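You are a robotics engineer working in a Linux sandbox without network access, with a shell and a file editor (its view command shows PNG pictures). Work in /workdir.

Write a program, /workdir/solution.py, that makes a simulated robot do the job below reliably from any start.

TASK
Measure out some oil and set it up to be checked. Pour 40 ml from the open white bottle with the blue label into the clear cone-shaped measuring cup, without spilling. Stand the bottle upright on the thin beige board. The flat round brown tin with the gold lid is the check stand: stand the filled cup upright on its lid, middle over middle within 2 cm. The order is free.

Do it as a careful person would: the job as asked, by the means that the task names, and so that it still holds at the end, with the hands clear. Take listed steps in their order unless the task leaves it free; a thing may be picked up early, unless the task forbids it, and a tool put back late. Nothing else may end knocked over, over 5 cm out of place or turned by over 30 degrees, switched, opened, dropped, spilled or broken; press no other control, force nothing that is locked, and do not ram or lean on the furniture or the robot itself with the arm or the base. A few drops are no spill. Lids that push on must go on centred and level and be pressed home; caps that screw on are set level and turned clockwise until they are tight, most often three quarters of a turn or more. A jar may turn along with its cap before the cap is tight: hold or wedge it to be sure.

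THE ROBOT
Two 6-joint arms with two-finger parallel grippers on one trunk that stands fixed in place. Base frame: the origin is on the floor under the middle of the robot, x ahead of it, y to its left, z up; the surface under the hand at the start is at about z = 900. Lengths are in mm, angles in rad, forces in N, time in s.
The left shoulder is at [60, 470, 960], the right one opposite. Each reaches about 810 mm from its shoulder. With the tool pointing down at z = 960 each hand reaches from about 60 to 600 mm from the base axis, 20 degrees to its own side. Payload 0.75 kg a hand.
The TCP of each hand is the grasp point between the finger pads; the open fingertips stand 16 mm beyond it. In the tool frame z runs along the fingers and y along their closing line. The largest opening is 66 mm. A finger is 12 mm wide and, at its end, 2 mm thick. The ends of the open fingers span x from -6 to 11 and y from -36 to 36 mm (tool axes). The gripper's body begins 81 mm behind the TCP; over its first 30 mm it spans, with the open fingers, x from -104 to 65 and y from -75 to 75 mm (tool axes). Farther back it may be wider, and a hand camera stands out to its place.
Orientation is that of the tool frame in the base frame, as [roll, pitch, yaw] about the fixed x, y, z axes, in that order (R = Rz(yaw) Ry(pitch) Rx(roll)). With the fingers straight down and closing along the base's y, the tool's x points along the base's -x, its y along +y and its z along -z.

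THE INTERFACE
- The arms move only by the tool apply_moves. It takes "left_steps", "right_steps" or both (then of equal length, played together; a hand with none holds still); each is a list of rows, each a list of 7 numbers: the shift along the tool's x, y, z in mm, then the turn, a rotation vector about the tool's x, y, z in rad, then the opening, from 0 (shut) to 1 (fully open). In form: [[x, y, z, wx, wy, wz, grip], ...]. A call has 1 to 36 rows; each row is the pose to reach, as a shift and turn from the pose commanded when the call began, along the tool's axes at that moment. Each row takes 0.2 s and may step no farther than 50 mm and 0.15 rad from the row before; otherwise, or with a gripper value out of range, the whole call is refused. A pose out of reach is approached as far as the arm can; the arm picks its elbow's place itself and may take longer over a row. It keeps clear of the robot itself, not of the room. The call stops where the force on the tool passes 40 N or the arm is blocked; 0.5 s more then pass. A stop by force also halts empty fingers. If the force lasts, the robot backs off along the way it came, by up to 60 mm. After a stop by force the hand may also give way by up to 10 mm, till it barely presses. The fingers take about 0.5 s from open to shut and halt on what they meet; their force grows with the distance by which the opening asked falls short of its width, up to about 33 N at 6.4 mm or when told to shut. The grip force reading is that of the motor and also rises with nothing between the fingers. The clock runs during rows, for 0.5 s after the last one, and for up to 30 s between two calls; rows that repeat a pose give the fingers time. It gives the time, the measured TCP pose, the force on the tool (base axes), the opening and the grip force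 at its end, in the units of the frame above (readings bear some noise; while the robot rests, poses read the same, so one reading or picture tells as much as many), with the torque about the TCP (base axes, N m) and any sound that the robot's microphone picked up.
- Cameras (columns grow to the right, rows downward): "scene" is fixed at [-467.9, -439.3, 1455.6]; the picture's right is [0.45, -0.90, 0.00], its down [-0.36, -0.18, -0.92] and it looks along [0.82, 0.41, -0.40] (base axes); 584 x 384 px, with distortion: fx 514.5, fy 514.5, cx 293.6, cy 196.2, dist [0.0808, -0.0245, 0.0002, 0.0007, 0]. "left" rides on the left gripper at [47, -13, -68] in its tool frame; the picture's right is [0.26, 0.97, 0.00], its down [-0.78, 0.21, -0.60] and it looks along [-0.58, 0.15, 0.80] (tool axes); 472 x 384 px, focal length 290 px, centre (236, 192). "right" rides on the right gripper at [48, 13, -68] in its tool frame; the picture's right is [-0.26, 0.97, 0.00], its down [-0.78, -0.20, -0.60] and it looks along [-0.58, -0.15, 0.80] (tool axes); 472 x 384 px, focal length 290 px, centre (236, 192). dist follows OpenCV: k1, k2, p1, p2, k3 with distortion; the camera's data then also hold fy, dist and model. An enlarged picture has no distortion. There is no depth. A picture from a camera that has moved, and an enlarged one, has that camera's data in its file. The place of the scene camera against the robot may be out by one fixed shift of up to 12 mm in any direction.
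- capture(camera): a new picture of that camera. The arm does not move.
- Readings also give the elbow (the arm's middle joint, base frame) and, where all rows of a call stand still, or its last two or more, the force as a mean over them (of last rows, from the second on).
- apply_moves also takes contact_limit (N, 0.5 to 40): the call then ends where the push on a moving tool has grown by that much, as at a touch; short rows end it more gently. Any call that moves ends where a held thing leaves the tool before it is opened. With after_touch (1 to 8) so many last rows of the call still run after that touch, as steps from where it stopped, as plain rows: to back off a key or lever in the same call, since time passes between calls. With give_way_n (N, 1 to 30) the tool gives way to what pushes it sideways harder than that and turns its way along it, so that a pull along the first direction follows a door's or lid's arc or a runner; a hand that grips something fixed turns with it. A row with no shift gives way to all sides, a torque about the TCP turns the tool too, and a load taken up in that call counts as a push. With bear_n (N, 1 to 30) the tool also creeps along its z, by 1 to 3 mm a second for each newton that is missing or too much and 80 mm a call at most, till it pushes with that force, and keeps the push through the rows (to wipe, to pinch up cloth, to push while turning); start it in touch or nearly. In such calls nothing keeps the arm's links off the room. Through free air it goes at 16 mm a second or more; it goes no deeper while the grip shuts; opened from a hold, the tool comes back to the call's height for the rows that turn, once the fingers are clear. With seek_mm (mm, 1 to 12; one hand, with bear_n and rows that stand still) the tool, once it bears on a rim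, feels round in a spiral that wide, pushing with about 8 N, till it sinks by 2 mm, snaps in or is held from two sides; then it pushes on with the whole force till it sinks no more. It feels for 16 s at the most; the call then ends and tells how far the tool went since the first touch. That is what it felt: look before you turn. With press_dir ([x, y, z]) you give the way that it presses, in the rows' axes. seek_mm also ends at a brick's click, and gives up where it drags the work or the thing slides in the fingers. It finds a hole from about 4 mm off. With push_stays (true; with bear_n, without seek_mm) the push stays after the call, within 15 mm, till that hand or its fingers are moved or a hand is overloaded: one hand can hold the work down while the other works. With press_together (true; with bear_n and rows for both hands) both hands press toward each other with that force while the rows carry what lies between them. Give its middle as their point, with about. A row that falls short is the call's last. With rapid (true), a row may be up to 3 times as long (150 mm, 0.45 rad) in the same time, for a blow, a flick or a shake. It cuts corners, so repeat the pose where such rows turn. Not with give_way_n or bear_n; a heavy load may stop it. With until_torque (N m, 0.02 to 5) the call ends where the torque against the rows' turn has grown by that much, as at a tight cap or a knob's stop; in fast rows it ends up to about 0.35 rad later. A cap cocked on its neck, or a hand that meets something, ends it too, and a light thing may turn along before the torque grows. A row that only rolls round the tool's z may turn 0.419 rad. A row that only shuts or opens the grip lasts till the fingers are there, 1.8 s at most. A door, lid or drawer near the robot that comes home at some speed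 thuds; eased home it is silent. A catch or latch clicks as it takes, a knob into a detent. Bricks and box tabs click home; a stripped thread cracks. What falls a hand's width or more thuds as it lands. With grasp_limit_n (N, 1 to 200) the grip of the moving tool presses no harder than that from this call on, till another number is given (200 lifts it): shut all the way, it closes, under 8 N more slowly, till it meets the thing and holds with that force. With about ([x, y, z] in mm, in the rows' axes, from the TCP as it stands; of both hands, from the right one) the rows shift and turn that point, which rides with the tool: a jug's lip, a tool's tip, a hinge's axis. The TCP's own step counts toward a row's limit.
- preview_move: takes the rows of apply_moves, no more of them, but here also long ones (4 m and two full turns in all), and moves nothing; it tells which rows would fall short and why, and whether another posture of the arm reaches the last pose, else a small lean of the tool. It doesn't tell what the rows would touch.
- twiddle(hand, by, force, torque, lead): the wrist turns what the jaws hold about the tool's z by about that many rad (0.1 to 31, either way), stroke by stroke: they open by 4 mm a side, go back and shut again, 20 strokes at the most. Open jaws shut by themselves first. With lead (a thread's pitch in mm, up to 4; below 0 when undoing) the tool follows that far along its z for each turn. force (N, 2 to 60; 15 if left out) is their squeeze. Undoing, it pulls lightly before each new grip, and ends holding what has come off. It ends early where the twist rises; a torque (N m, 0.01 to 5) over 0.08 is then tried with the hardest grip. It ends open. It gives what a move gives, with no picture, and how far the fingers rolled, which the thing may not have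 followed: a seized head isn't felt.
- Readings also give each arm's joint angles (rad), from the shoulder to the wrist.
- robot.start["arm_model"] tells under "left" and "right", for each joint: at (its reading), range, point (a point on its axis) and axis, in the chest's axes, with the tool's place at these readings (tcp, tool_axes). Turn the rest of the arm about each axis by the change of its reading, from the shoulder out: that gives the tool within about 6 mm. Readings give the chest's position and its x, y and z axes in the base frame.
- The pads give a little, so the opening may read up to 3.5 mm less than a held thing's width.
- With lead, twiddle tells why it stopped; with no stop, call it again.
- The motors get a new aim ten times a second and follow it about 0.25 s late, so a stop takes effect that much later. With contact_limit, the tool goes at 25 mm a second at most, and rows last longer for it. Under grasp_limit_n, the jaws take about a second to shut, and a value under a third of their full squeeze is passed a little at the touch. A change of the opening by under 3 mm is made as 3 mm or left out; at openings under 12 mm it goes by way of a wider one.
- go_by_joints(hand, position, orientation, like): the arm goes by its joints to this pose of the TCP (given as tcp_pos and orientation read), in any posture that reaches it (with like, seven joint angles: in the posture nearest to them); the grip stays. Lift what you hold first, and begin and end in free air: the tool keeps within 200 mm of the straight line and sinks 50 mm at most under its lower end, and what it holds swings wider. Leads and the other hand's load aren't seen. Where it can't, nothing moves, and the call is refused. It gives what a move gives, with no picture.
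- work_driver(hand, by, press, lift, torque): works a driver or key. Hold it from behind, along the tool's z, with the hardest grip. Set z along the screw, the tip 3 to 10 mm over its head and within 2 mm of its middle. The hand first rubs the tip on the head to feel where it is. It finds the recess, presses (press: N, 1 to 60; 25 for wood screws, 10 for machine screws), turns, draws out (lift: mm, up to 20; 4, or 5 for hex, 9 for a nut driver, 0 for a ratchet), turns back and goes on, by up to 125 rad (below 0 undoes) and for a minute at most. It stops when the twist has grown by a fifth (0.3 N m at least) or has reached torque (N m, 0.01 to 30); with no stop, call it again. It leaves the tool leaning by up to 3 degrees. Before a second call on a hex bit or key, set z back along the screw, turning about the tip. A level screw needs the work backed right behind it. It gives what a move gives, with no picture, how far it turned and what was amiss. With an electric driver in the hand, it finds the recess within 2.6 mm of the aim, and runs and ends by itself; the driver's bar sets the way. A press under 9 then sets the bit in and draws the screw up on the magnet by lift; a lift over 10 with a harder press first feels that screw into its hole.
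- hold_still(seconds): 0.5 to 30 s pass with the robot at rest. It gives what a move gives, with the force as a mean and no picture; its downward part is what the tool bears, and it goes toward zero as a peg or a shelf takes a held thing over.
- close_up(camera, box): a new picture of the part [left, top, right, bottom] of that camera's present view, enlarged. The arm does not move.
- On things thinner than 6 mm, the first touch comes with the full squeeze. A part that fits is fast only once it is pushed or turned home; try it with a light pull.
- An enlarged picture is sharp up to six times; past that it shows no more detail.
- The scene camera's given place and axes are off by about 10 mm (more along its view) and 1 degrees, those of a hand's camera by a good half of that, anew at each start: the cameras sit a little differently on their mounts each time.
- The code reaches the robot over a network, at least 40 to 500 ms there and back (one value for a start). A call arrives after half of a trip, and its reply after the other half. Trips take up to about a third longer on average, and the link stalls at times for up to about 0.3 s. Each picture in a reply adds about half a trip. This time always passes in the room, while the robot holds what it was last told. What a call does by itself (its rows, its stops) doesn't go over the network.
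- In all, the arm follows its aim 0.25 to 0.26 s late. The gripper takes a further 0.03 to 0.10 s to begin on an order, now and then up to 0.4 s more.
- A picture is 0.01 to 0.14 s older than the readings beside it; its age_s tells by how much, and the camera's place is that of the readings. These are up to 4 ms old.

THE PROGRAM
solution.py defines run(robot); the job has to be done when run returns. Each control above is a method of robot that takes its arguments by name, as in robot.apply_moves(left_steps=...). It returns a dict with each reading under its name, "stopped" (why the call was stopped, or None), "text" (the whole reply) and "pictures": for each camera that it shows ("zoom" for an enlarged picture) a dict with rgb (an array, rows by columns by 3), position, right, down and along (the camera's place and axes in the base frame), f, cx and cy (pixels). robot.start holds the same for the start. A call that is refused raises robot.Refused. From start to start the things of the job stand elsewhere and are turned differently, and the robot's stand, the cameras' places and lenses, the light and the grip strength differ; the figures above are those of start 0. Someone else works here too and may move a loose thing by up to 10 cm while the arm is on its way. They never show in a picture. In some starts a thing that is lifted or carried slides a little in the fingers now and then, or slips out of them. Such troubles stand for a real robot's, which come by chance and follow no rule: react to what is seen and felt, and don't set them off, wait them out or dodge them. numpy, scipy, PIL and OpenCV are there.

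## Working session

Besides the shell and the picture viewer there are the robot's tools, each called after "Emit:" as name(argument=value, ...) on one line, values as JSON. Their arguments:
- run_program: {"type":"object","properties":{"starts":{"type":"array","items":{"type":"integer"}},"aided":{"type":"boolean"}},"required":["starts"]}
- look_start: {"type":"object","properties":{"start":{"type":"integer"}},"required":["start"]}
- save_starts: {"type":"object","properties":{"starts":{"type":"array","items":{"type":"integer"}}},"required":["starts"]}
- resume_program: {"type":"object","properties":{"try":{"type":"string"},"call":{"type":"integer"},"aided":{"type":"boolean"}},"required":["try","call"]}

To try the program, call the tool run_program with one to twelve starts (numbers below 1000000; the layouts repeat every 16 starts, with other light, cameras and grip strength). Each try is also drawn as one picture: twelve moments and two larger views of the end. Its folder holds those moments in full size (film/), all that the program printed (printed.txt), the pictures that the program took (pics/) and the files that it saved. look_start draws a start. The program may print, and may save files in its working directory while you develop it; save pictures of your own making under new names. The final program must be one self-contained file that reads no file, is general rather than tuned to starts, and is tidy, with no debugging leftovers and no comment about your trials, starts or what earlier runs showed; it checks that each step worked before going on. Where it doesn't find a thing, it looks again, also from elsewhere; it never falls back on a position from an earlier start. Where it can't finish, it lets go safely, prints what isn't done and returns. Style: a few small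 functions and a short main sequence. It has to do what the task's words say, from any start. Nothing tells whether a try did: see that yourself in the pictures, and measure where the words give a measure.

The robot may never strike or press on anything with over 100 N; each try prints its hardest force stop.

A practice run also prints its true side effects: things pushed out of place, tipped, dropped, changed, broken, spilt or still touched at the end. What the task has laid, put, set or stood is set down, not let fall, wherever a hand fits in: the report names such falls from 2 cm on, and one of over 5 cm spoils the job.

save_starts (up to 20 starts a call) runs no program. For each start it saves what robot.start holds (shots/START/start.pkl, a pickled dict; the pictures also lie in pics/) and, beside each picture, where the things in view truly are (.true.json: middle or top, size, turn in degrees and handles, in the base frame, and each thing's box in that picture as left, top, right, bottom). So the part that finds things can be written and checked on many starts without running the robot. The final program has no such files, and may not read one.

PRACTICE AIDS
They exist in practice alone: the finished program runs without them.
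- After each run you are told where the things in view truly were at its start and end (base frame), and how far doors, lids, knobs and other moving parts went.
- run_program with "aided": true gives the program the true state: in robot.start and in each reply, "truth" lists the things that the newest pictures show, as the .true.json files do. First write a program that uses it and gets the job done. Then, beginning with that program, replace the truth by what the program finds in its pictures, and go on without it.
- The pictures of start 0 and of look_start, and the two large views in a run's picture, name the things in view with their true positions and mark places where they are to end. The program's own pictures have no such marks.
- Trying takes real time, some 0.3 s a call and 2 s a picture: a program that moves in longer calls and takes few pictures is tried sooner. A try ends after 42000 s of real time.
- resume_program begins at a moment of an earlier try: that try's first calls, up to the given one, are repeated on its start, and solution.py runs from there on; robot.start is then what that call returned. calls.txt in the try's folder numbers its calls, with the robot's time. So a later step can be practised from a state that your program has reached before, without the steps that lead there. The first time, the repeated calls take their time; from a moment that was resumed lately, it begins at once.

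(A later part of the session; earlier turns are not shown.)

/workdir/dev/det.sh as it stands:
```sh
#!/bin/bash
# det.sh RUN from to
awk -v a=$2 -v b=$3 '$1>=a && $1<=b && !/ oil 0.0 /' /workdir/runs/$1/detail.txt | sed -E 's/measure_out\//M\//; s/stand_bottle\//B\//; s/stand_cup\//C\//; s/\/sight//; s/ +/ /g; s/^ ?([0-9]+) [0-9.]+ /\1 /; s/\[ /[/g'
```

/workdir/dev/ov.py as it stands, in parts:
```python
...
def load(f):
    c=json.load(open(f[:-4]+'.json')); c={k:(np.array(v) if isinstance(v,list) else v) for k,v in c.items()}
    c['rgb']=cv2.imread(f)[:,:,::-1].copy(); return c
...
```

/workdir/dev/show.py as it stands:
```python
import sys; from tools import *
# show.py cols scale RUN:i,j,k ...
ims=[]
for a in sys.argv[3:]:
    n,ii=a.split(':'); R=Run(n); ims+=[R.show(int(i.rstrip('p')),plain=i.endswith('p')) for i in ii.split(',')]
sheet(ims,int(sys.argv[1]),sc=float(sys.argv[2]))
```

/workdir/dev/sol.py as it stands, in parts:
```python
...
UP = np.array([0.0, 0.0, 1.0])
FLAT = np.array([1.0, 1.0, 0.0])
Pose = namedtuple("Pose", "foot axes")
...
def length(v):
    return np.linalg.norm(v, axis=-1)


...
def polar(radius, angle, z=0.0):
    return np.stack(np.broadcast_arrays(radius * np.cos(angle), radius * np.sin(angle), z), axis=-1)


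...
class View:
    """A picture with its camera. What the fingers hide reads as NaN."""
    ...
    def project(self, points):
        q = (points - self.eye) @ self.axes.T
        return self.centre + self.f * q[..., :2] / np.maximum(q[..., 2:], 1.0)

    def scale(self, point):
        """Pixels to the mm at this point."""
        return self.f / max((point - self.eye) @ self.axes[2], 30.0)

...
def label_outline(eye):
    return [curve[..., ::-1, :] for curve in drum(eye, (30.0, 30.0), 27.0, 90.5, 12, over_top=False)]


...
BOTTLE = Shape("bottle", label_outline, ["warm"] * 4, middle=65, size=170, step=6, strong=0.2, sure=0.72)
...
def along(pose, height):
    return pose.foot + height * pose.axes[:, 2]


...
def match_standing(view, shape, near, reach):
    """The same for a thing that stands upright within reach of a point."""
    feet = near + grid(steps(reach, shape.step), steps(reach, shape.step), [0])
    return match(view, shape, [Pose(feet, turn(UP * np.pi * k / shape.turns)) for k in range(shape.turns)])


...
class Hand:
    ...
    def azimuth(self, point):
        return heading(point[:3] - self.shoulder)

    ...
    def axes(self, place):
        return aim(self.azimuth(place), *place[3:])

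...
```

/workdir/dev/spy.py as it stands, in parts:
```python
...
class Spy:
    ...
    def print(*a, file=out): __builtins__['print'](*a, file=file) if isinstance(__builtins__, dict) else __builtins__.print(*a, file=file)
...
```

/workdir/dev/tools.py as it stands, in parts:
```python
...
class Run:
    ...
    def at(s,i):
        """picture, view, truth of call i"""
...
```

```bash
cd /workdir; cat dev/parts/50_job.py; cat dev/spy.py
```

```text
# ---------------------------------------------------------------- finding things

last_seen = {}


def sight(hand, shape, near, reach, leeway=0.0):
    """The thing's pose, if the hand's camera shows it standing within reach of a point."""
    view = hand.look(near + shape.middle * UP, shape.size + 2 * reach)
    pose, share = match_cup(view, near, reach) if shape is CUP else match_standing(view, shape, near, reach)
    share -= max(abs(pose.foot[2] - near[2]) - 15, 0) / 100
    if share > shape.sure - leeway:
        return hand.level(pose) if share > shape.sure and shape is not OIL else pose


def resight(hand, shape, reach):
    """The same for a thing that should be near where it was last seen."""
    pose = sight(hand, shape, last_seen[shape.name], reach, leeway=0.22)
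    if not pose:
        raise Trouble(f"the {shape.name} is no longer where it was")
    last_seen[shape.name] = pose.foot
    return pose


def guesses(hand, shape):
    """Where the thing may be: where it was last seen, then whatever a sweep outward from there shows."""
    spots = grid([400, 280, 520], steps(400, 200), [BENCH])
    first = last_seen.get(shape.name, spots[2])
    if shape.name in last_seen:
        yield first
    costs = length((spots - first) * [3, 1, 0]) + 0.5 * length(spots - hand.shoulder)
    for spot in [first, *(spot for spot in spots[costs.argsort()] if length(spot - first) > 50)]:
        place = hand.vantage(spot, 290, 300)
        if length((place[:3] - hand.other.pos) * FLAT) > 200:
            hand.go(place, speed=45, within=60)
            pose = sight(hand, shape, spot, 150, leeway=0.15)
            if pose:
                yield np.r_[pose.foot[:2], spot[2]]


def find(hand, shape):
    """The pose at the first guess that a closer look confirms."""
    for guess in guesses(hand, shape):
        hand.go(hand.vantage(guess, 240, 230), within=40)
        pose = sight(hand, shape, guess, 45)
        if pose:
            last_seen[shape.name] = pose.foot
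            return pose
    raise Trouble(f"the {shape.name} is not to be seen")


# ---------------------------------------------------------------- taking, carrying and setting down

Grasp = namedtuple("Grasp", "shape height pitch force")
Load = namedtuple("Load", "grasp pose width origin")  # the pose is in the tool's frame

BOTTLE_GRASP, CUP_GRASP = Grasp(BOTTLE, 80, 0.2, 35), Grasp(OIL, 36, 0.95, 16)
PADS = np.array([4.5, 0.0, 0.0])
RISE = np.array([0.0, 0.0, 1.0, 0.0, 0.0])


def held(hand):
    return Pose(hand.pos + hand.rot @ hand.load.pose.foot, hand.rot @ hand.load.pose.axes)


def in_tool(hand, pose):
    return Pose((pose.foot - hand.pos) @ hand.rot, hand.rot.T @ pose.axes)


def bringing(hand, goal, height=0.0, roll=0.0):
    """The place at which the held thing's axis, at this height over its foot, comes to the goal."""
    foot, axes = hand.load.pose
    return hand.placing(foot + height * axes[:, 2], goal, hand.load.grasp.pitch, roll)


def check_hold(hand):
    """Make sure that the thing still sits well in the fingers. Note how, and the pitch that keeps it upright."""
    grasp, expected = hand.load.grasp, held(hand)
    feet = expected.foot + grid(steps(4, 2), steps(4, 2), steps(20, 2))
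    pose, share = match(hand.look(), grasp.shape, [Pose(feet, expected.axes)], lean=0.08)
    height = (hand.pos - pose.foot) @ pose.axes[:, 2]
    if share < 0.42 or abs(height - grasp.height) > 18:
        raise Trouble(f"the {grasp.shape.name} has slipped")
    pose = in_tool(hand, pose)
    upright = np.arcsin(-pose.axes[2, 2])
    if abs(upright - grasp.pitch) > 0.14:
        grasp = grasp._replace(pitch=max(upright, 0.1))
    hand.load = hand.load._replace(pose=pose, grasp=grasp)


def take(hand, grasp):
    """Come up to the thing along the fingers, looking again on the way, grip it and lift it."""
    foot = find(hand, grasp.shape).foot
    steepest = np.interp(hand.radius(foot), [640, 695], [1.0, 0.68])  # flatter fingers reach farther
    grasp = grasp._replace(pitch=min(grasp.pitch, steepest))
    for back in 110, 72, 48, 32, 16, 0:
        place = hand.backed(hand.placing(PADS, foot + grasp.height * UP, grasp.pitch), back)
        hand.go(place, speed=6 + back / 5, within=max(back / 8, 4.5))
        if back:
            foot = resight(hand, grasp.shape, max(0.6 * back, 12)).foot
    hand.squeeze(grasp.force)
    if hand.opening < 45:
        raise Trouble(f"the fingers missed the {grasp.shape.name}")
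    hand.load = Load(grasp, in_tool(hand, Pose(foot, np.eye(3))), hand.opening, hand.pos)
    hand.go(hand.place + 40 * RISE, speed=10, within=10)
    check_hold(hand)


def carry(hand, place):
    """Take the load there, rising first, and swinging the arm where it is drawn in the most."""
    if place[2] - hand.pos[2] > 20:
        hand.go(hand.place + (place[2] - hand.pos[2]) * RISE, speed=15, within=12)
    near, far = sorted((hand.pos, place[:3]), key=hand.radius)
    corner = hand.shoulder * FLAT + polar(hand.radius(near), hand.azimuth(far), max(near[2], far[2]))
    hand.go(np.r_[corner, place[3:]], speed=15, within=25)
    hand.go(place, speed=15, within=10)


def lower(hand):
    """Let the load down in short steps, until the hand no longer follows. At first its joints stick."""
    slack, heights = 28 + max(hand.told[2] - hand.pos[2], 0), [hand.pos[2]] * 2
    while slack > 0 and heights[0] - heights[-1] < 90:
        hand.shift(-4 * RISE)
        heights.append(hand.pos[2])
        slack = 7 if heights[-3] - heights[-1] > 6.5 else slack - 4 + heights[-2] - heights[-1]
    hand.shift(8 * RISE)


def release(hand):
    """Open the fingers and take them clear."""
    hand.load = None
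    hand.squeeze(None)
    hand.go(hand.backed(hand.place, 75), speed=10, within=25)
    hand.go(hand.place + max(BENCH + 250 - hand.pos[2], 0) * RISE, within=25)


def let_go(hand):
    """Put back whatever the hand still holds, and clear the bench."""
    troubles = Trouble, hand.robot.Refused
    with suppress(*troubles):
        if hand.load:
            carry(hand, np.r_[hand.load.origin + 40 * UP, hand.load.grasp.pitch, 0])
    with suppress(*troubles):
        if not hand.grip and hand.opening > 15:
            lower(hand)
    with suppress(*troubles):
        release(hand)
        hand.rest()


def off_middle(watcher, shape, near, base, gap=0.0):
    """The way from a thing to the middle of its base, given how far it is above that."""
    middle = along(resight(watcher, base, 20), TOPS[base.name])
    near = near * FLAT + (middle[2] + gap) * UP
    view = watcher.look(near + shape.middle * UP, shape.size + 80)
    pose, share = match_standing(view, shape, near, 48)
    if share < 0.3:
        raise Trouble(f"the {shape.name} is not to be seen over the {base.name}")
    ray = pose.foot - view.eye
    return (middle - view.eye - ray * (near - view.eye)[2] / ray[2]) * FLAT


def stand(hand, watcher, base, tolerance):
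    """Stand the load on the middle of the base, as the other hand's camera shows the two."""
    shape, top = hand.load.grasp.shape, BENCH + TOPS[base.name]
    goal = last_seen[base.name] * FLAT + (top + 25) * UP
    carry(hand, bringing(hand, goal))
    check_hold(hand)
    place = bringing(hand, goal)
    hand.go(place, speed=10, within=10)
    watcher.go(watcher.vantage(last_seen[base.name], 300, 260), speed=45, within=40)
    resight(watcher, base, 140)
    foot = held(hand).foot
    miss = off_middle(watcher, shape, foot, base, gap=foot[2] - top)
    for _ in range(3):
        hand.go(place, speed=10, within=10)
        place = place + np.r_[miss, 0, 0]
        hand.go(place, speed=10, within=5)
        lower(hand)
        foot = last_seen[shape.name] = held(hand).foot
        miss = off_middle(watcher, shape, foot, base)
        if length(miss) < 8:
            break
    release(hand)
    miss = length(off_middle(watcher, shape, foot, base))
    if miss > tolerance:
        raise Trouble(f"the {shape.name} stands off the middle of the {base.name}")
    print(f"The {shape.name} stands on the {base.name}, {miss:.0f} mm from its middle.")


# ---------------------------------------------------------------- pouring

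DOSE = 40.0
TIP = np.radians([0.0, 0.0, 0.0, 0.0, -1.0])


def over(hand, cup):
    """The place from which the bottle's mouth tips over the middle of the cup."""
    return bringing(hand, cup.foot + 122 * UP, MOUTH + 4, -np.pi / 2) * [1, 1, 1, 1, 0]


def off_course(hand, view, cup, place, reach):
    """What has to be added to the place to pour from, by where the view shows the bottle's mouth."""
    foot, axes = held(hand)
    ought = foot + MOUTH * axes[:, 2] + (over(hand, cup) - place)[:3]
    pose, share = match_neck(view, ought, axes, reach)
    if share < NECK.sure:
        raise Trouble("the bottle's mouth is not to be seen")
    return np.r_[ought - along(pose, MOUTH), 0, 0]


class Gauge:
    """A hand's camera, kept on the cup and on the bottle's mouth above it."""

    def __init__(self, watcher):
        self.watcher, self.volume = watcher, 0.0
        find(watcher, CUP)
        self.cup = self.placed = resight(watcher, CUP, 20)
        self.first = self.look()

    def look(self):
        return self.watcher.look(self.cup.foot + 90 * UP, 200)

    def read(self):
        """Look again and give the oil in the cup in ml; gain is what has come since the last look."""
        self.view = self.look()
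        if not self.volume:
            shift = cup_shift(self.view, self.first, self.placed)
            if length(shift) > 12:
                raise Trouble("the cup is no longer where it was")
            self.cup = Pose(self.placed.foot + shift, self.placed.axes)
        before, self.volume = self.volume, read_oil(self.view, self.cup)
        self.gain = max(self.volume - before, 0)
        return self.volume


def steer(hand, gauge, tip):
    """Tip on by this many degrees, keeping the mouth over the cup."""
    if hand.place[4] < -2.0:
        raise Trouble("no more oil comes")
    miss = off_course(hand, gauge.view, gauge.cup, hand.place, 15)
    hand.shift(tip * TIP + np.clip(0.6 * miss, -4, 4) * (length(miss) > 5))


def trickle(hand, gauge):
    """Tip on while the oil runs too slowly and back while it runs too fast, until most of the dose is in."""
    while gauge.read() + gauge.gain < DOSE - 8:
        steer(hand, gauge, max(0.75 - 0.16 * gauge.gain, -1) if gauge.volume else 1)
    hand.shift(-6 * TIP)
    hand.robot.hold_still(seconds=3)
    gauge.read()


def top_up(hand, gauge):
    """Add the rest in dashes, reading the oil at rest after each."""
    tip = 0.0
    while gauge.volume < DOSE - 1:
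        steer(hand, gauge, tip)
        hand.play([hand.told + degrees * TIP for degrees in (3, 6, 6, 6, 6, 6, 6, 3, 0)])
        hand.robot.hold_still(seconds=3)
        wanted = np.clip((DOSE - gauge.read()) / 2, 1.2, 3)
        tip = np.clip(0.4 * (wanted - gauge.gain) + 0.09 * gauge.gain, -1.5, 1)


def pour(hand, watcher):
    """Bring the bottle's mouth over the cup, by sight from the side, and fill that up to the dose."""
    for _ in range(2):
        gauge = Gauge(watcher)
        cup = gauge.cup
        place = over(hand, cup)
        aside = np.r_[turn(hand.azimuth(cup.foot) * UP) @ [-40, -80, hand.load.origin[2] + 65 - place[2]], 0, 0]
        beside = place + aside
        carry(hand, beside)
    check_hold(hand)
    try:
        hand.go(beside + 42 * TIP, speed=15, within=10)
        for now, then, reach in (1, 0.35, 60), (0.35, 0, 30):
            view = watcher.look(cup.foot + 165 * UP + now * aside[:3], 150 + 2 * reach)
            place = place + off_course(hand, view, cup, place, reach)
            hand.go(place + then * aside + 48 * TIP, speed=10)
        trickle(hand, gauge)
        top_up(hand, gauge)
    finally:
        hand.shift((np.degrees(hand.told[4]) + 40) * TIP + 35 * RISE, speed=15)
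        hand.go(beside + 10 * RISE, speed=15, within=15)
    return gauge.volume


# ---------------------------------------------------------------- the job

def measure_out(left, right):
    """pour 40 ml of oil into the cup"""
    left.rest()
    right.rest()
    find(right, BOARD)
    find(left, CUP)
    take(right, BOTTLE_GRASP)
    print(f"The cup holds {pour(right, left):.0f} ml.")


def stand_bottle(left, right):
    """stand the bottle on the board"""
    if not right.load:
        find(right, BOARD)
        take(right, BOTTLE_GRASP)
    stand(right, left, BOARD, tolerance=30)


def stand_cup(left, right):
    """stand the cup on the tin"""
    find(left, TIN)
    take(left, CUP_GRASP)
    stand(left, right, TIN, tolerance=15)


def attempt(step, left, right):
    for _ in range(8):
        try:
            step(left, right)
            return True
        except (Trouble, left.robot.Refused) as trouble:
            print(f"Trouble: {trouble}.")
            for hand in (right, left) if left.load else (left, right):
                let_go(hand)
    return False


def run(robot):
    last_seen.clear()
    left, right = Hand(robot, "left"), Hand(robot, "right")
    left.other, right.other = right, left
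    to_do = [measure_out, stand_bottle, stand_cup]
    while to_do and attempt(to_do[0], left, right):
        del to_do[0]
    for step in to_do:
        print(f"Not done: {step.__doc__}.")


# ---- development only: record everything
import pickle as _pk, sys as _sys, traceback as _tb, time as _time
_NAMES = {'bottle': 'oil bottle', 'cup': 'measuring cup', 'neck': 'oil bottle', 'board': 'batch board', 'tin': 'wax tin'}
def _stack():
    f, out = _sys._getframe(1), []
    while f:
        n = f.f_code.co_name
        if n == 'run': break
        if n not in ('f', 'w', 'play', 'shift', 'look', '_stack', '<genexpr>', 'resight', 'attempt', '__init__', 'guesses', 'read'): out.append(n)
        f = f.f_back
    return '/'.join(out[::-1])
class Spy:
    def __init__(s, robot):
        s.r, s.start, s.Refused, s.log = robot, robot.start, robot.Refused, []
        s.log.append(dict(call='start', tag='', kw={}, r=robot.start))
        s.truth = {t['name']: t for t in robot.start.get('truth', [])}
        s.t = 0
    def __getattr__(s, n):
        def f(**kw):
            r = getattr(s.r, n)(**kw)
            s.log.append(dict(call=n, tag=_stack(), kw=kw, r={k: v for k, v in r.items() if k != 'text' or r['stopped'] or n == 'go_by_joints' or 'out of reach' in v}))
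            s.truth.update({t['name']: t for t in r.get('truth', [])}); s.t = r.get('t', s.t)
            return r
        return f
    def save(s):
        _pk.dump(s.log, open('log.pkl', 'wb'))
    def foot(s, n):
        t = s.truth.get(_NAMES[n])
        return np.array([*t['centre'][:2], t['foot_top_z'][0]]) if t else np.full(3, np.nan)
_job = run
def run(robot):
    np.set_printoptions(precision=1, suppress=True, linewidth=170)
    spy = Spy(robot); G = globals()
    out = open('detail.txt', 'w')
    def print(*a, file=out): __builtins__['print'](*a, file=file) if isinstance(__builtins__, dict) else __builtins__.print(*a, file=file)
    G['print'] = lambda *a: (print(len(spy.log) - 1, *a), print(len(spy.log) - 1, *a, file=_sys.stdout))
    def wrap(name, show):
        g = G[name]
        def w(*a, **k):
            r = g(*a, **k); show(r, *a, **k); return r
        G[name] = w
    def note(shape, r):
        spy.log[-1].setdefault('fits', []).append((shape, tuple(r[0]), r[1]))
        print(f'{len(spy.log)-1:3d} {spy.t:6.1f}', spy.log[-1]['tag'], shape, f'{r[1]:.2f}', r[0].foot, 'err', r[0].foot - spy.foot(shape), f'tilt {np.degrees(np.arccos(min(r[0].axes[2, 2], 1))):.1f}')
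    wrap('match', lambda r, view, shape, *a, **k: shape is NECK or note(shape.name, r))
    wrap('match_neck', lambda r, *a, **k: note('neck', r))
    wrap('match_cup', lambda r, *a, **k: note('cup', r))
    def oil(r, view, cup):
        spy.log[-1]['oil'] = (r, tuple(cup), tuple(cup))
        m = [e for e in spy.log if 'right_joint angles' in e['r']][-1]['r']
        print(f'{len(spy.log)-1:3d} {spy.t:6.1f} oil {r:.1f}', cup.foot, 'q7 %.1f' % np.degrees(m['right_joint angles'][-1]))
    wrap('read_oil', oil)
    def om(r, watcher, shape, near, base, gap=0):
        print(f'{len(spy.log)-1:3d} {spy.t:6.1f} MISS', shape.name, r[:2], 'true', (spy.foot(base.name) - spy.foot(shape.name))[:2], f'gap {gap:.0f}')
    wrap('off_middle', om)
    def oc(r, hand, view, cup, place, reach):
        spy.log[-1]['miss'] = r
        print(f'{len(spy.log)-1:3d} {spy.t:6.1f} COURSE', r[:3], 'roll %.1f' % np.degrees(hand.place[4]))
    wrap('off_course', oc)
    _arr = Hand.arrived
    def w(self, reply, place):
        try: return _arr(self, reply, place)
        finally:
            spy.log[-1]['told'] = self.told.copy()
            if 'out of reach' in reply['text']: G['print']('SHORT', spy.log[-1]['tag'], [l[:130] for l in reply['text'].splitlines() if 'out of reach' in l])
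    Hand.arrived = w
    _view = Hand.view_of
    def w(self, picture):
        spy.log[-1]['skew'] = self.skew.copy(); return _view(self, picture)
    Hand.view_of = w
    try:
        _job(spy)
    except Exception:
        _tb.print_exc(file=_sys.stdout)
    finally:
        spy.save(); out.close()
```

```bash
cd /workdir/dev; cat tools.py; echo ------; cat missall.py; echo ------; cat missvar.py; echo ------; cat botall.py; ls /workdir/runs | tail -30
```

```text
import sys, pickle, json, glob, time, numpy as np, cv2
sys.path.insert(0,'/workdir/dev')
import sol
from sol import *
class Fake:
    def __init__(s, start): s.start=start
def start(s): return pickle.load(open(f'/workdir/shots/{s}/start.pkl','rb'))
def hands(st):
    H={}
    for h in ('left','right'):
        H[h]=Hand(Fake(st),h)
    return H
def canvas(pic, view=None, sc=1):
    im=pic['rgb'][:,:,::-1].copy()
    if view is not None: im[~view.shown]=im[~view.shown]//2+np.uint8([60,0,0])
    return cv2.resize(im,None,fx=sc,fy=sc,interpolation=cv2.INTER_CUBIC) if sc!=1 else im
def draw(im, view, curves, col=(0,255,0), sc=1, normals=False):
    for c in curves:
        u=view.project(c)*sc-.5
        if np.abs(u).max()<5000: cv2.polylines(im,[np.int32(np.round(u*16))],False,col,1,cv2.LINE_AA,4)
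    if normals:
        for m,n in zip(*view.trace(curves)): cv2.line(im,tuple(int(i) for i in m*sc),tuple(int(i) for i in m*sc+6*n),(0,0,255))
def text(im,t,y=14): cv2.putText(im,t,(4,y),0,0.45,(0,0,0),3); cv2.putText(im,t,(4,y),0,0.45,(0,255,255),1)
def sheet(ims, cols, f='/workdir/dev/v.png', sc=1):
    h=max(i.shape[0] for i in ims); w=max(i.shape[1] for i in ims); rows=(len(ims)+cols-1)//cols
    G=np.zeros((rows*h,cols*w,3),np.uint8)
    for k,i in enumerate(ims): G[k//cols*h:k//cols*h+i.shape[0],k%cols*w:k%cols*w+i.shape[1]]=i
    cv2.imwrite(f,G if sc==1 else cv2.resize(G,None,fx=sc,fy=sc,interpolation=cv2.INTER_AREA))
np.set_printoptions(precision=2,suppress=True,linewidth=170)
NAMES=dict(bottle='oil bottle',cup='measuring cup',board='batch board',tin='wax tin')
def records(run):
    """yield (tag, side, picture, hand, truth) for each picture of a spied run"""
    log=pickle.load(open(run+'/log.pkl','rb')); st=log[0]['r']; H=hands(st)
    T={t['name']:t for t in st.get('truth',[])}
    for i,e in enumerate(log[1:]):
        T={**T,**{t['name']:t for t in e['r'].get('truth',[])}}
        if e['call']=='apply_moves':
            for h in H:
                if h+'_steps' in e['kw']: H[h].grip=e['kw'][h+'_steps'][-1][6]
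        if e['call'] in ('capture','close_up') and e['kw']['camera']!='scene':
            side=e['kw']['camera']; pic=list(e['r']['pictures'].values())[0]
            yield e['tag'],side,pic,H[side],T
def foot(T,n):
    t=T[NAMES.get(n,n)]; return np.array([*t['centre'][:2],t['foot_top_z'][0]])
SH={'bottle':BOTTLE,'tin':TIN,'board':BOARD,'cup':OIL,'neck':NECK}
class Run:
    def __init__(s,name):
        s.dir=(glob.glob(f'/workdir/runs/{name}') or glob.glob(f'/workdir/runs/{name}*'))[0]; s.log=pickle.load(open(s.dir+'/log.pkl','rb')); s.H=hands(s.log[0]['r'])
    def at(s,i):
        """picture, view, truth of call i"""
        T={}
        for e in s.log[:i+1]:
            T.update({t['name']:t for t in e['r'].get('truth',[])})
            if e['call']=='apply_moves':
                for h in s.H:
                    if h+'_steps' in e['kw']: s.H[h].grip=e['kw'][h+'_steps'][-1][6]
                    s.H[h].read(e['r'])
        e=s.log[i]; pic=list(e['r']['pictures'].values())[0]; s.hand=s.H[e['kw']['camera']]
        s.hand.skew=e.get('skew',np.eye(3))
        return pic,s.hand.view_of(pic),T
    def show(s,i,sc=1,plain=False):
        pic,v,T=s.at(i); im=canvas(pic,None,sc); e=s.log[i]
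        for name,pose,share in ([] if plain else e.get('fits',[])):
            pose=Pose(*pose)
            if name=='cup' and ('observe' in e['tag'] or 'pour' in e['tag']):
                draw(im,v,[pose.foot+arc(cup_radius(z),z,0,2*np.pi,40)@pose.axes.T for z in (0,75)],sc=sc)
            elif name in SH: draw(im,v,drawn(v,SH[name].outline,pose),sc=sc)
            text(im,f'{name} {share:.2f}',30)
        if 'oil' in e and e['oil'][0] and not plain:
            draw(im,v,drawn(v,oil_outline,Pose(*e['oil'][1]),np.interp(e['oil'][0],25*np.arange(8),np.r_[OIL_FLOOR,TICKS])),sc=sc); text(im,'%.1f ml'%e['oil'][0],30)
        text(im,f"{i} {e['tag'][-40:]}")
        return im
------
from tools import *
out=[]
def pack(R,i):
    pic,v,T=R.at(i); h=R.hand
    return (pic,v.eye,v.axes,[h.pos+q@h.rot.T for q in h.fingers if h.grip==1],h.balance),T
for d in sorted(glob.glob('/workdir/runs/02[01245]_start*')):
    n=d.split('/')[-1]; R=Run(n); known={}; first=None
    for i,e in enumerate(R.log):
        f=e.get('fits',[])
        if f and 'find' in e['tag'] and f[0][0] in('board','tin') and f[0][2]>.8: known[f[0][0]]=Pose(*f[0][1])
        if f and e['tag'].endswith('stand/sight'): first=i; skew=e['skew']
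        if f and e['tag'].endswith('off_middle') and f[0][0] in('bottle','cup'):
            k=f[0][0]; b=R.log[i-1]['fits'][0][0]
            for j in first,i-1,i: R.log[j]['skew']=skew
            L,T=pack(R,i); B,_=pack(R,i-1); W,_=pack(R,first); hand=R.H['right' if k=='bottle' else 'left']
            t=foot(T,k); t[2]=T[NAMES[k]]['centre'][2]-(79 if k=='bottle' else 37.5)
            out.append(dict(run=n,i=i,k=k,b=b,L=L,B=B,W=W if i-first==2 else None,known=known[b],true=t,base=foot(T,b),tilt=T[NAMES[k]]['tilt']))
pickle.dump(out,open('missall.pkl','wb')); print(len(out))
------
from tools import *
from multiprocessing import Pool
S=[d for d in pickle.load(open('missall.pkl','rb')) if d['tilt']<8 and d['k']=='bottle' and not(d['run']=='025_start50' and d['i']>221)]
def hull(view,pose,h):
    p=view.project(pose.foot+np.vstack([arc(33,z,0,2*np.pi,24) for z in(0,h)])@pose.axes.T)
    m=np.zeros(view.shown.shape,np.uint8); cv2.fillConvexPoly(m,cv2.convexHull(np.int32(p)),1); view.shown=view.shown&(m==0)
def lab(dz): return BOTTLE._replace(outline=lambda e:[c+dz*UP for c in label_outline(e)])
def f(d,mask,yaw,dz,lean=.03,seed=0):
    r=np.random.default_rng(d['i']+seed); sh=lab(dz) if d['k']=='bottle' else OIL; base=SH[d['b']]
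    gap=d['true'][2]-900-TOPS[d['b']]; gap=gap+r.uniform(-5,5) if gap>4 else 0
    near=d['true']*FLAT+(900+TOPS[d['b']]+gap)*UP+r.uniform(-25,25,3)*FLAT
    v=View(*d['L']); p,s=match_standing(v,sh,near,60)
    out=[]
    for key,reach in (('W',140),('B',28)):
        if d[key] is None: out.append((np.nan,)*4); continue
        vb=View(*d[key]); at=d['base']+r.uniform(-10,10,3)*FLAT
        if mask: hull(vb,p,2*sh.middle)
        A=turn(heading(d['known'].axes[:,0])*UP)
        q,sb=match(vb,base,[Pose(at+grid(steps(reach,base.step),steps(reach,base.step),[0]),A)],lean) if yaw else match_standing(vb,base,at,reach)
        mid=along(q,TOPS[d['b']]); ray=p.foot-v.eye
        miss=(mid-v.eye-ray*(mid[2]+gap-v.eye[2])/ray[2])*FLAT
        out.append((*(miss-(d['base']-d['true']))[:2],sb,s))
    return out
V={'old+4':(0,0,4),'mask+4':(1,0,4),'both+4':(1,1,4),'b4tight':(1,1,4,.005)}
def one(d): return [f(d,*a) for a in V.values()]
if __name__=='__main__':
    with Pool(2) as P: O=np.array(P.map(one,S))
    for k in ['bottle']:
        J=[j for j,d in enumerate(S) if d['k']==k]; print(k,len(J))
        for m,n in enumerate(V):
            for w,key in enumerate('WB'):
                o=O[J,m,w]; ok=np.isfinite(o[:,0]); o=o[ok]; e=length(o[:,:2]); JJ=np.array(J)[ok]
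                print(' ',n,key,'bias',np.median(o[:,:2],0),'med %.1f p90 %.1f'%(np.median(e),np.percentile(e,90)),'share',np.percentile(o[:,2],[0,5,50]),'load',o[:,3].min().round(2),[(S[JJ[j]]['run'][1:3]+S[JJ[j]]['run'][9:],S[JJ[j]]['i'],int(e[j])) for j in np.argsort(-e)[:5]])
------
from tools import *
out=[]
for d in sorted(glob.glob('/workdir/runs/02[01245]_start*')):
    n=d.split('/')[-1]; R=Run(n); s=n
    for i,e in enumerate(R.log):
        f=e.get('fits',[])
        if not(f and f[0][0]=='bottle') or (n=='025_start50' and i>221) or (n=='024_start12' and i>130): continue
        pic,v,T=R.at(i); h=R.hand; p=Pose(*f[0][1]); t=T['oil bottle']
        out.append(dict(run=n,i=i,tag=e['tag'],V=(pic,v.eye,v.axes,[h.pos+q@h.rot.T for q in h.fingers if h.grip==1],h.balance),fit=p,share=f[0][2],true=np.array(t['centre'])-79*UP,tcp=h.pos.copy()))
        if 'check_hold' in e['tag']: s+=f" {e['tag'].split('/')[-2][:5]} {(h.pos-p.foot)@p.axes[:,2]+4:.0f}({h.pos[2]-t['centre'][2]+79:.0f}) z{in_tool(h,p).foot[2]+(((h.pos-p.foot)@p.axes[:,2])*in_tool(h,p).axes[2,2]):.0f} op{h.opening:.1f}"
    print(s)
pickle.dump(out,open('botall.pkl','wb')); print(len(out))
018_start31
018_start34
018_start39
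019_start1
019_start13
020_start13
020_start2
020_start3
020_start7
021_start0
021_start4
021_start5
021_start6
022_start0
022_start10
022_start11
022_start8
022_start9
023_start10
024_start10
024_start12
024_start14
024_start15
024_start26
025_start12
025_start14
025_start49
025_start50
025_start51
025_start58
```

```bash
cd /workdir/dev; cp -r parts parts_025; cat > botvar.py <<'EOF'
from tools import *
from multiprocessing import Pool
S=pickle.load(open('botall.pkl','rb'))
S=[d for d in S if 'check_hold' not in d['tag'] and (d['share']>.6)]
def lab(dz): return BOTTLE._replace(outline=lambda e:[c+dz*UP for c in label_outline(e)])
def f(d,strong,seed=0):
    r=np.random.default_rng(d['i']+seed); sh=lab(4)._replace(strong=strong)
    ref=d['fit'].foot-4*UP
    if (d['run'],d['i'])==('025_start14',258): ref=None
    reach=48 if 'off_middle' in d['tag'] else 30
    near=(d['fit'].foot if ref is not None else d['true'])+r.uniform(-.6*reach,.6*reach,3)*FLAT
    if 'off_middle' in d['tag']: near[2]=d['true'][2]+r.uniform(-5,5)
    else: near[2]=ref[2]+r.uniform(-8,8)
    v=View(*d['V']); p,s=match_standing(v,sh,near,reach)
    e=length(v.project(along(p,65))-v.project((ref if ref is not None else d['true'])+65*d['fit'].axes[:,2]))/v.scale(p.foot+65*UP)
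    return e,s
V=[.2,.3,.4,.55]
def one(d): return [f(d,a) for a in V]
if __name__=='__main__':
    import collections; print(collections.Counter(d['tag'].split('/',1)[-1] for d in S))
    with Pool(2) as P: O=np.array(P.map(one,S))
    for m,n in enumerate(V):
        e,s=O[:,m].T
        print(n,'bad',(e>6).sum(),'share',np.percentile(s[e<6],[0,1,5,50]),[(S[j]['run'][1:3]+S[j]['run'][9:],S[j]['i'],int(e[j]),round(s[j],2)) for j in np.argsort(-e)[:5]])
EOF
nproc; time python botvar.py; python show.py 2 1 025_start14:258,258p >/dev/null
```

```text
2
Counter({'take/sight': 183, 'stand/off_middle': 97, 'take/find/sight': 61})
0.2 bad 16 share [0.36 0.7  0.73 0.89] [('229', 235, 58, np.float64(0.23)), ('220', 166, 45, np.float64(0.38)), ('2550', 185, 27, np.float64(0.29)), ('2550', 202, 26, np.float64(0.25)), ('2210', 28, 24, np.float64(0.38))]
0.3 bad 13 share [0.42 0.6  0.68 0.86] [('229', 235, 58, np.float64(0.16)), ('220', 166, 49, np.float64(0.32)), ('2550', 185, 27, np.float64(0.27)), ('2550', 202, 26, np.float64(0.21)), ('2210', 28, 24, np.float64(0.29))]
0.4 bad 11 share [0.39 0.46 0.57 0.77] [('229', 235, 56, np.float64(0.18)), ('220', 166, 49, np.float64(0.27)), ('2550', 185, 27, np.float64(0.27)), ('2550', 202, 26, np.float64(0.2)), ('229', 183, 22, np.float64(0.29))]
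0.55 bad 12 share [0.25 0.34 0.43 0.59] [('229', 235, 56, np.float64(0.12)), ('220', 166, 50, np.float64(0.23)), ('2550', 185, 27, np.float64(0.2)), ('229', 183, 26, np.float64(0.18)), ('2550', 202, 25, np.float64(0.09))]
real	0m51.391s
user	1m36.127s
sys	0m0.871s
```

View /workdir/dev/v.png

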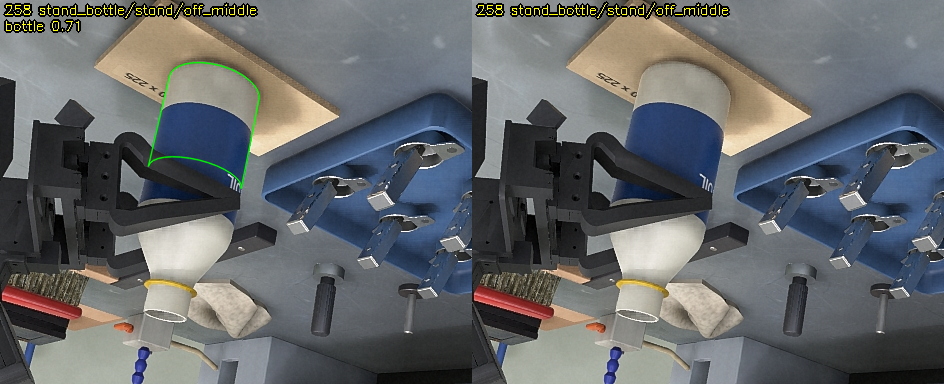

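```bash
cd /workdir/dev; cat > botvar.py <<'EOF'
from tools import *
from multiprocessing import Pool
S=pickle.load(open('botall.pkl','rb'))
S=[d for d in S if 'check_hold' not in d['tag'] and (d['share']>.6)]
def lab(dz): return BOTTLE._replace(outline=lambda e:[c+dz*UP for c in label_outline(e)])
def f(d,strong,cap,seed=0):
    r=np.random.default_rng(d['i']+seed); sh=lab(4)._replace(strong=strong)
    ref=d['fit'].foot-4*UP
    if (d['run'],d['i'])==('025_start14',258): ref=None
    reach=48 if 'off_middle' in d['tag'] else 30
    near=(d['fit'].foot if ref is not None else d['true'])+r.uniform(-.5*reach,.5*reach,3)*FLAT
    near[2]=(ref if ref is not None else d['true'])[2]+r.uniform(-10,10)
    v=View(*d['V']); v.warm=np.minimum(v.warm,cap); p,s=match_standing(v,sh,near,reach)
    e=length(v.project(along(p,65))-v.project((ref if ref is not None else d['true'])+65*d['fit'].axes[:,2]))/v.scale(p.foot+65*UP)
    return e,s
V=[(.2,9),(.2,0.),(.2,-.1),(.25,-.05),(.3,0)]
def one(d): return [f(d,*a) for a in V]
if __name__=='__main__':
    with Pool(2) as P: O=np.array(P.map(one,S))
    j14=[j for j,d in enumerate(S) if (d['run'],d['i'])==('025_start14',258)][0]
    for m,n in enumerate(V):
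        e,s=O[:,m].T
        print(n,'bad',(e>6).sum(),'share',np.percentile(s[e<6],[0,1,5,50]),O[j14,m],[(S[j]['run'][1:3]+'_'+S[j]['run'][9:],S[j]['i'],int(e[j]),int(100*s[j])) for j in np.argsort(-e)[:5]])
EOF
time python botvar.py
```

```text
(0.2, 9) bad 18 share [0.46 0.63 0.71 0.89] [8.32 0.79] [('22_10', 28, 23, 48), ('24_26', 242, 20, 62), ('21_0', 28, 12, 44), ('20_7', 19, 12, 35), ('22_8', 28, 12, 38)]
(0.2, 0.0) bad 20 share [0.45 0.65 0.7  0.89] [8.31 0.73] [('22_10', 28, 23, 46), ('24_26', 242, 20, 65), ('22_8', 28, 12, 38), ('21_0', 28, 11, 50), ('25_12', 28, 11, 41)]
(0.2, -0.1) bad 30 share [0.46 0.6  0.66 0.86] [8.65 0.66] [('22_10', 28, 23, 44), ('24_26', 242, 20, 62), ('21_5', 23, 12, 57), ('21_0', 28, 12, 35), ('22_8', 28, 12, 38)]
(0.25, -0.05) bad 25 share [0.46 0.6  0.66 0.86] [8.49 0.7 ] [('22_10', 28, 23, 44), ('24_26', 242, 20, 59), ('20_3', 19, 12, 50), ('22_8', 28, 12, 35), ('24_26', 183, 11, 23)]
(0.3, 0) bad 19 share [0.48 0.58 0.64 0.83] [8.38 0.68] [('22_10', 28, 23, 42), ('24_26', 242, 21, 44), ('22_8', 28, 12, 26), ('24_12', 28, 11, 29), ('21_0', 28, 11, 38)]
real	1m8.413s
user	2m8.803s
sys	0m0.470s
```

```bash
cd /workdir/dev; cat > t1.py <<'EOF'
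from tools import *
S=pickle.load(open('botall.pkl','rb'))
d=[d for d in S if (d['run'],d['i'])==('025_start14',258)][0]
def lab(dz): return BOTTLE._replace(outline=lambda e:[c+dz*UP for c in label_outline(e)])
for cap in 9,0.05,0:
  s=''
  for dz in range(-30,31,10):
   for dx in -20,20:
    v=View(*d['V']); v.warm=np.minimum(v.warm,cap); p,sh=match_standing(v,lab(4),d['true']+dz*UP+[dx,0,0],48)
    e=length(v.project(along(p,65))-v.project(d['true']+65*UP))/v.scale(p.foot+65*UP)
    s+=f' {e:.0f}/{sh:.2f}'
  print(cap,s)
v=View(*d['V'])
for n,(x,y) in dict(label=(200,130),foot=(215,85),board=(140,50),finger=(200,200),bench=(60,100),shoulder=(180,240)).items(): print(n,v.warm[y,x].round(2),end=' ')
EOF
python t1.py; ./det.sh 025_start14 225 300 | grep -v oil | cut -c1-150 | head -30
```

```text
9  30/0.71 30/0.71 30/0.71 30/0.71 30/0.71 7/0.79 7/0.79 7/0.79 7/0.79 7/0.79 7/0.77 7/0.77 7/0.77 7/0.77
0.05  8/0.77 8/0.77 7/0.75 8/0.73 7/0.75 7/0.75 7/0.75 7/0.75 7/0.75 7/0.75 7/0.75 7/0.75 7/0.75 7/0.75
0  8/0.75 8/0.77 8/0.75 7/0.73 8/0.75 8/0.75 7/0.75 7/0.73 7/0.75 7/0.73 7/0.73 7/0.73 7/0.73 7/0.73
label -0.55 foot 0.17 board 0.39 finger 0.01 bench 0.04 shoulder 0.13 236 B/stand/off_middle board 0.88 [431.5 -298.1 896.6] err [-6.5 -2.1 -3.4] tilt 0.1
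237 B/stand/off_middle bottle 0.77 [425.5 -284.2 906.3] err [-4.5 -4.2 0.3] tilt 1.3
237 MISS bottle [4.2 -9.8] true [8. -16.] gap 0
257 B/stand/off_middle board 0.88 [432. -299.1 896.8] err [-6. -3.1 -3.2] tilt 0.1
258 B/stand/off_middle bottle 0.71 [425.4 -291.9 877.9] err [-7.6 0.1 -28.1] tilt 3.6
258 MISS bottle [21.7 -36.9] true [5. -4.] gap 0
276 B/stand/off_middle board 0.88 [431.9 -298. 896.4] err [-6.1 -2. -3.6] tilt 0.3
277 B/stand/off_middle bottle 0.79 [451.5 -333.3 906.5] err [-3.5 -6.3 0.5] tilt 1.3
277 MISS bottle [-20.8 38.4] true [-17. 31.] gap 0
281 B/stand/off_middle board 0.88 [432.6 -298.8 898.1] err [-5.4 -2.8 -1.9] tilt 0.0
282 B/stand/off_middle bottle 0.93 [451.2 -332.6 906.1] err [-3.8 -6.6 0.1] tilt 0.7
282 MISS bottle [-20.3 37.4] true [-17. 30.] gap 0
282 Trouble: the bottle stands off the middle of the board.
292 B/find board 0.71 [441.1 -296. 901.2] err [3.1 -0. 1.2] tilt 1.4
294 B/take/find bottle 0.96 [458.5 -327.7 902. ] err [3.5 -1.7 -4. ] tilt 1.6
296 B/take bottle 0.86 [471.4 -338.4 904.7] err [16.4 -12.4 -1.3] tilt 1.9
299 B/take bottle 0.89 [464.5 -328.5 901.7] err [9.5 -2.5 -4.3] tilt 0.4
```

```bash
cd /workdir/dev; cat > holds2.py <<'EOF'
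from tools import *
for d in sorted(glob.glob('/workdir/runs/'+sys.argv[1]+'_start*')):
    n=d.split('/')[-1]; R=Run(n); s=n[1:3]+n[9:].rjust(4)
    for i,e in enumerate(R.log):
        f=e.get('fits',[])
        if not(f and 'check_hold' in e['tag']): continue
        pic,v,T=R.at(i); h=R.hand; p=Pose(*f[0][1]); hh=(h.pos-p.foot)@p.axes[:,2]
        off=(along(p,hh)-h.pos)@polar(1,h.azimuth(h.pos))
        s+=f" |{f[0][0][0]}{e['tag'].split('/')[-2][:1]} h{hh:.0f} o{off:.0f} w{h.opening:.1f}"+(f" s{f[0][2]:.2f}" if f[0][2]<.55 else '')
    print(s)
EOF
python holds2.py '02[245]'
```

```text
22   0 |bt h84 o-0 w55.2 |bp h85 o-3 w54.9 |bs h84 o-5 w54.3 |ct h37 o-4 w59.1 |cs h37 o-3 w58.8
22  10 |bt h57 o-5 w26.2 s0.11 |bt h102 o-3 w55.0
22  11 |bt h81 o0 w55.1 |bp h83 o-0 w55.1 |bs h82 o0 w55.1 |ct h40 o-1 w59.8 |cs h40 o0 w59.8
22   8 |bt h82 o-2 w55.1 |bp h82 o-2 w55.1 |bs h83 o-2 w54.8 |ct h38 o-5 w59.6 |cs h39 o-3 w59.6
22   9 |bt h84 o-1 w56.2 |bp h84 o-1 w56.2 |bs h85 o-1 w56.2 |ct h38 o-4 w58.8 |cs h40 o-3 w58.8
24  10 |bt h101 o-1 w55.0 |bt h85 o-5 w54.3 |bp h85 o-5 w54.3 |bs h85 o-5 w54.3 |ct h37 o-5 w60.5 |cs h38 o-3 w60.5
24  12 |bt h81 o1 w55.1 |bp h81 o0 w55.1
24  14 |bt h86 o-3 w54.6 |bp h86 o-3 w54.4 |bs h84 o-6 w54.2 |ct h38 o-5 w59.6 |cs h39 o-4 w59.6
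24  15 |bt h83 o-0 w56.1 |bp h83 o-0 w56.1 |bs h84 o-1 w56.1 |ct h37 o-3 w60.3 |cs h40 o0 w60.3
24  26 |bt h84 o-1 w55.2 |bt h83 o-0 w55.6 |bp h83 o0 w55.6 |bt h100 o-2 w56.2 s0.12 |bt h84 o-2 w55.1 |bp h84 o-2 w55.1 |bs h85 o-4 w54.2 |ct h39 o-4 w60.1 |cs h40 o-2 w60.1
25  12 |bt h103 o5 w55.4 s0.51 |bt h92 o-15 w52.5 |bp h92 o-15 w52.5 |bt h84 o-3 w54.5 |bp h84 o-3 w54.5 |bs h87 o-11 w52.8 |ct h38 o-5 w58.6 |cs h35 o-10 w58.6
25  14 |bt h100 o-6 w56.4 s0.12 |bt h86 o-3 w54.4 |bp h86 o-3 w54.4 |bs h86 o-10 w52.8 |bt h84 o-0 w55.6 |bs h84 o-0 w55.6 |ct h38 o-2 w60.8 |cs h39 o-1 w60.8
25  49 |bt h83 o2 w55.8 |bp h84 o2 w55.8 |bs h84 o1 w55.8 |bt h85 o-1 w55.8 |bs h85 o-0 w55.8 |ct h37 o-4 w59.7 |cs h41 o0 w59.7
25  50 |bt h86 o-2 w55.0 |bp h86 o-2 w55.0 |bs h87 o-2 w54.9 |bt h87 o-3 w54.7 |bs h87 o-3 w54.7 |bt h82 o1 w55.7 |bs h83 o-0 w55.7 |bt h83 o-1 w55.3 |bs h83 o-2 w55.3 |bt h83 o-2 w55.0 |bs h84 o-3 w55.0 |bt h85 o-6 w54.2 |bs h85 o-6 w54.2 |bt h84 o-2 w55.4 |bs h84 o-2 w55.4
25  51 |bt h85 o-3 w54.3 |bp h85 o-3 w54.3 |bs h86 o-3 w54.2 |ct h37 o-4 w59.5 |cs h39 o-1 w59.5
25  58 |bt h101 o-2 w54.8 |bt h84 o-3 w54.8 |bp h84 o-3 w54.8 |bs h84 o-6 w53.8 |ct h39 o-3 w60.6 |cs h44 o-4 w60.2
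```

```bash
cd /workdir/dev; cat lows.py; python lows.py cup 025 | cut -c1-230 | head -30
```

```text
import sys; from tools import *
for d in sorted(sum([glob.glob(f'/workdir/runs/{a}*') for a in sys.argv[2:]],[])):
    n=d.split('/')[-1]; log=pickle.load(open(d+'/log.pkl','rb')); rows=[]; T={}
    side,k,step={'cup':('left','measuring cup','stand_cup'),'bottle':('right','oil bottle','stand_bottle')}[sys.argv[1]]
    for i,e in enumerate(log):
        T.update({t['name']:t for t in e['r'].get('truth',[])})
        if e['tag']==step+'/stand/lower': rows.append((e['r'][side+'_tcp_pos'][2],e['r'][side+'_opening'],T[k]['centre'][2],e['told'][2],e['r'][side+'_wrist_force'][2]))
        elif rows:
            r=np.array(rows); c=np.argmax(r[:,2]<=r[:,2].min()+.5)
            print(n,i,'n',len(r),'contact at',c,'dz after %.1f'%(r[c,0]-r[:,0].min()),'dop %.1f'%(r[0,1]-r[-1,1]),'noise %.1f'%np.ptp(r[:c+1,1]),'z',np.diff(r[max(c-2,0):,0]).round().astype(int)[:12],'F',r[max(c-2,0):,4].round().astype(int)[:9]); rows=[]
025_start12 444 n 21 contact at 9 dz after 18.0 dop 2.9 noise 0.0 z [-3 -2  0  0 -2 -4 -3 -2 -4 -4  0  0] F [ 6  8  9 12 15 15 14 15 16]
025_start12 468 n 17 contact at 13 dz after 0.3 dop 0.0 noise 0.3 z [-4 -2  0  0  0] F [ 7  6  8 11 13  2]
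025_start14 408 n 11 contact at 7 dz after 0.7 dop 0.0 noise 0.0 z [-4 -4  0  0  0] F [ 7  7  8 11 16  0]
025_start49 342 n 14 contact at 10 dz after 0.5 dop 0.0 noise 0.0 z [-5 -1  0  0  0] F [ 6  6  9 12 15  2]
025_start49 363 n 15 contact at 11 dz after 0.9 dop 0.4 noise 0.0 z [-4 -2 -1  0  0] F [ 5  6  9 12 14  3]
025_start51 267 n 12 contact at 8 dz after 1.2 dop 0.1 noise 0.0 z [-4 -3  0  0  0] F [ 7  8  8 11 13  1]
025_start51 288 n 15 contact at 12 dz after 1.0 dop 0.2 noise 0.2 z [-1 -1 -1  0] F [ 7  9 12 14  1]
025_start58 338 n 11 contact at 7 dz after 1.4 dop 0.2 noise 0.0 z [-3 -1  0 -1  0] F [ 7  9 10 12 15  2]
```

```bash
cd /workdir/dev; python lows.py bottle 025 024 022 021 | awk '{print $11,$13}' | tr '\n' '|'; echo;  python lows.py cup 024 022 021 | awk '{print $11,$13}' | tr '\n' '|'; python lows.py bottle 025 | head -3 | cut -c1-200
```

```text
dop noise|dop noise|dop noise|dop noise|dop noise|dop noise|dop noise|dop noise|dop noise|dop noise|dop noise|dop noise|dop noise|dop noise|dop noise|dop noise|dop noise|dop noise|dop noise|dop noise|dop noise|dop noise|dop noise|dop noise|dop noise|dop noise|dop noise|dop noise|dop noise|dop noise|dop noise|dop noise|dop noise|dop noise|dop noise|dop noise|dop noise|dop noise|dop noise|dop noise|dop noise|dop noise|dop noise|dop noise|dop noise|dop noise|dop noise|dop noise|dop noise|dop noise|
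dop noise|dop noise|dop noise|dop noise|dop noise|dop noise|dop noise|dop noise|dop noise|dop noise|dop noise|dop noise|dop noise|dop noise|dop noise|dop noise|025_start12 384 n 11 contact at 10 dz after 0.0 dop 0.0 noise 0.0 z [ 0 -1] F [12 14 -3]
025_start14 236 n 12 contact at 10 dz after 0.2 dop 0.6 noise 0.6 z [0 0 0] F [10 11 13 -1]
025_start14 257 n 15 contact at 13 dz after 0.3 dop 0.0 noise 0.0 z [0 0 0] F [ 9 10 13 -1]
```

```bash
cd /workdir/dev; python lows.py bottle 025 024 022 021 | awk '{print $12"/"$14}' | sort | uniq -c | tr -s ' ' | tr '\n' '|'; echo;  python lows.py cup 024 022 021 | awk '{print $12"/"$14}' | sort | uniq -c | tr -s ' '| tr '\n' '|'
```

```text
 1 -0.1/0.0| 1 -0.2/0.0| 1 -0.2/0.2| 33 0.0/0.0| 1 0.0/0.1| 2 0.0/0.2| 1 0.0/0.3| 3 0.1/0.0| 4 0.2/0.0| 1 0.4/0.0| 1 0.6/0.6| 1 1.2/0.0|
 10 0.0/0.0| 1 0.1/0.0| 2 0.2/0.0| 2 0.4/0.0| 1 0.5/0.0|
```

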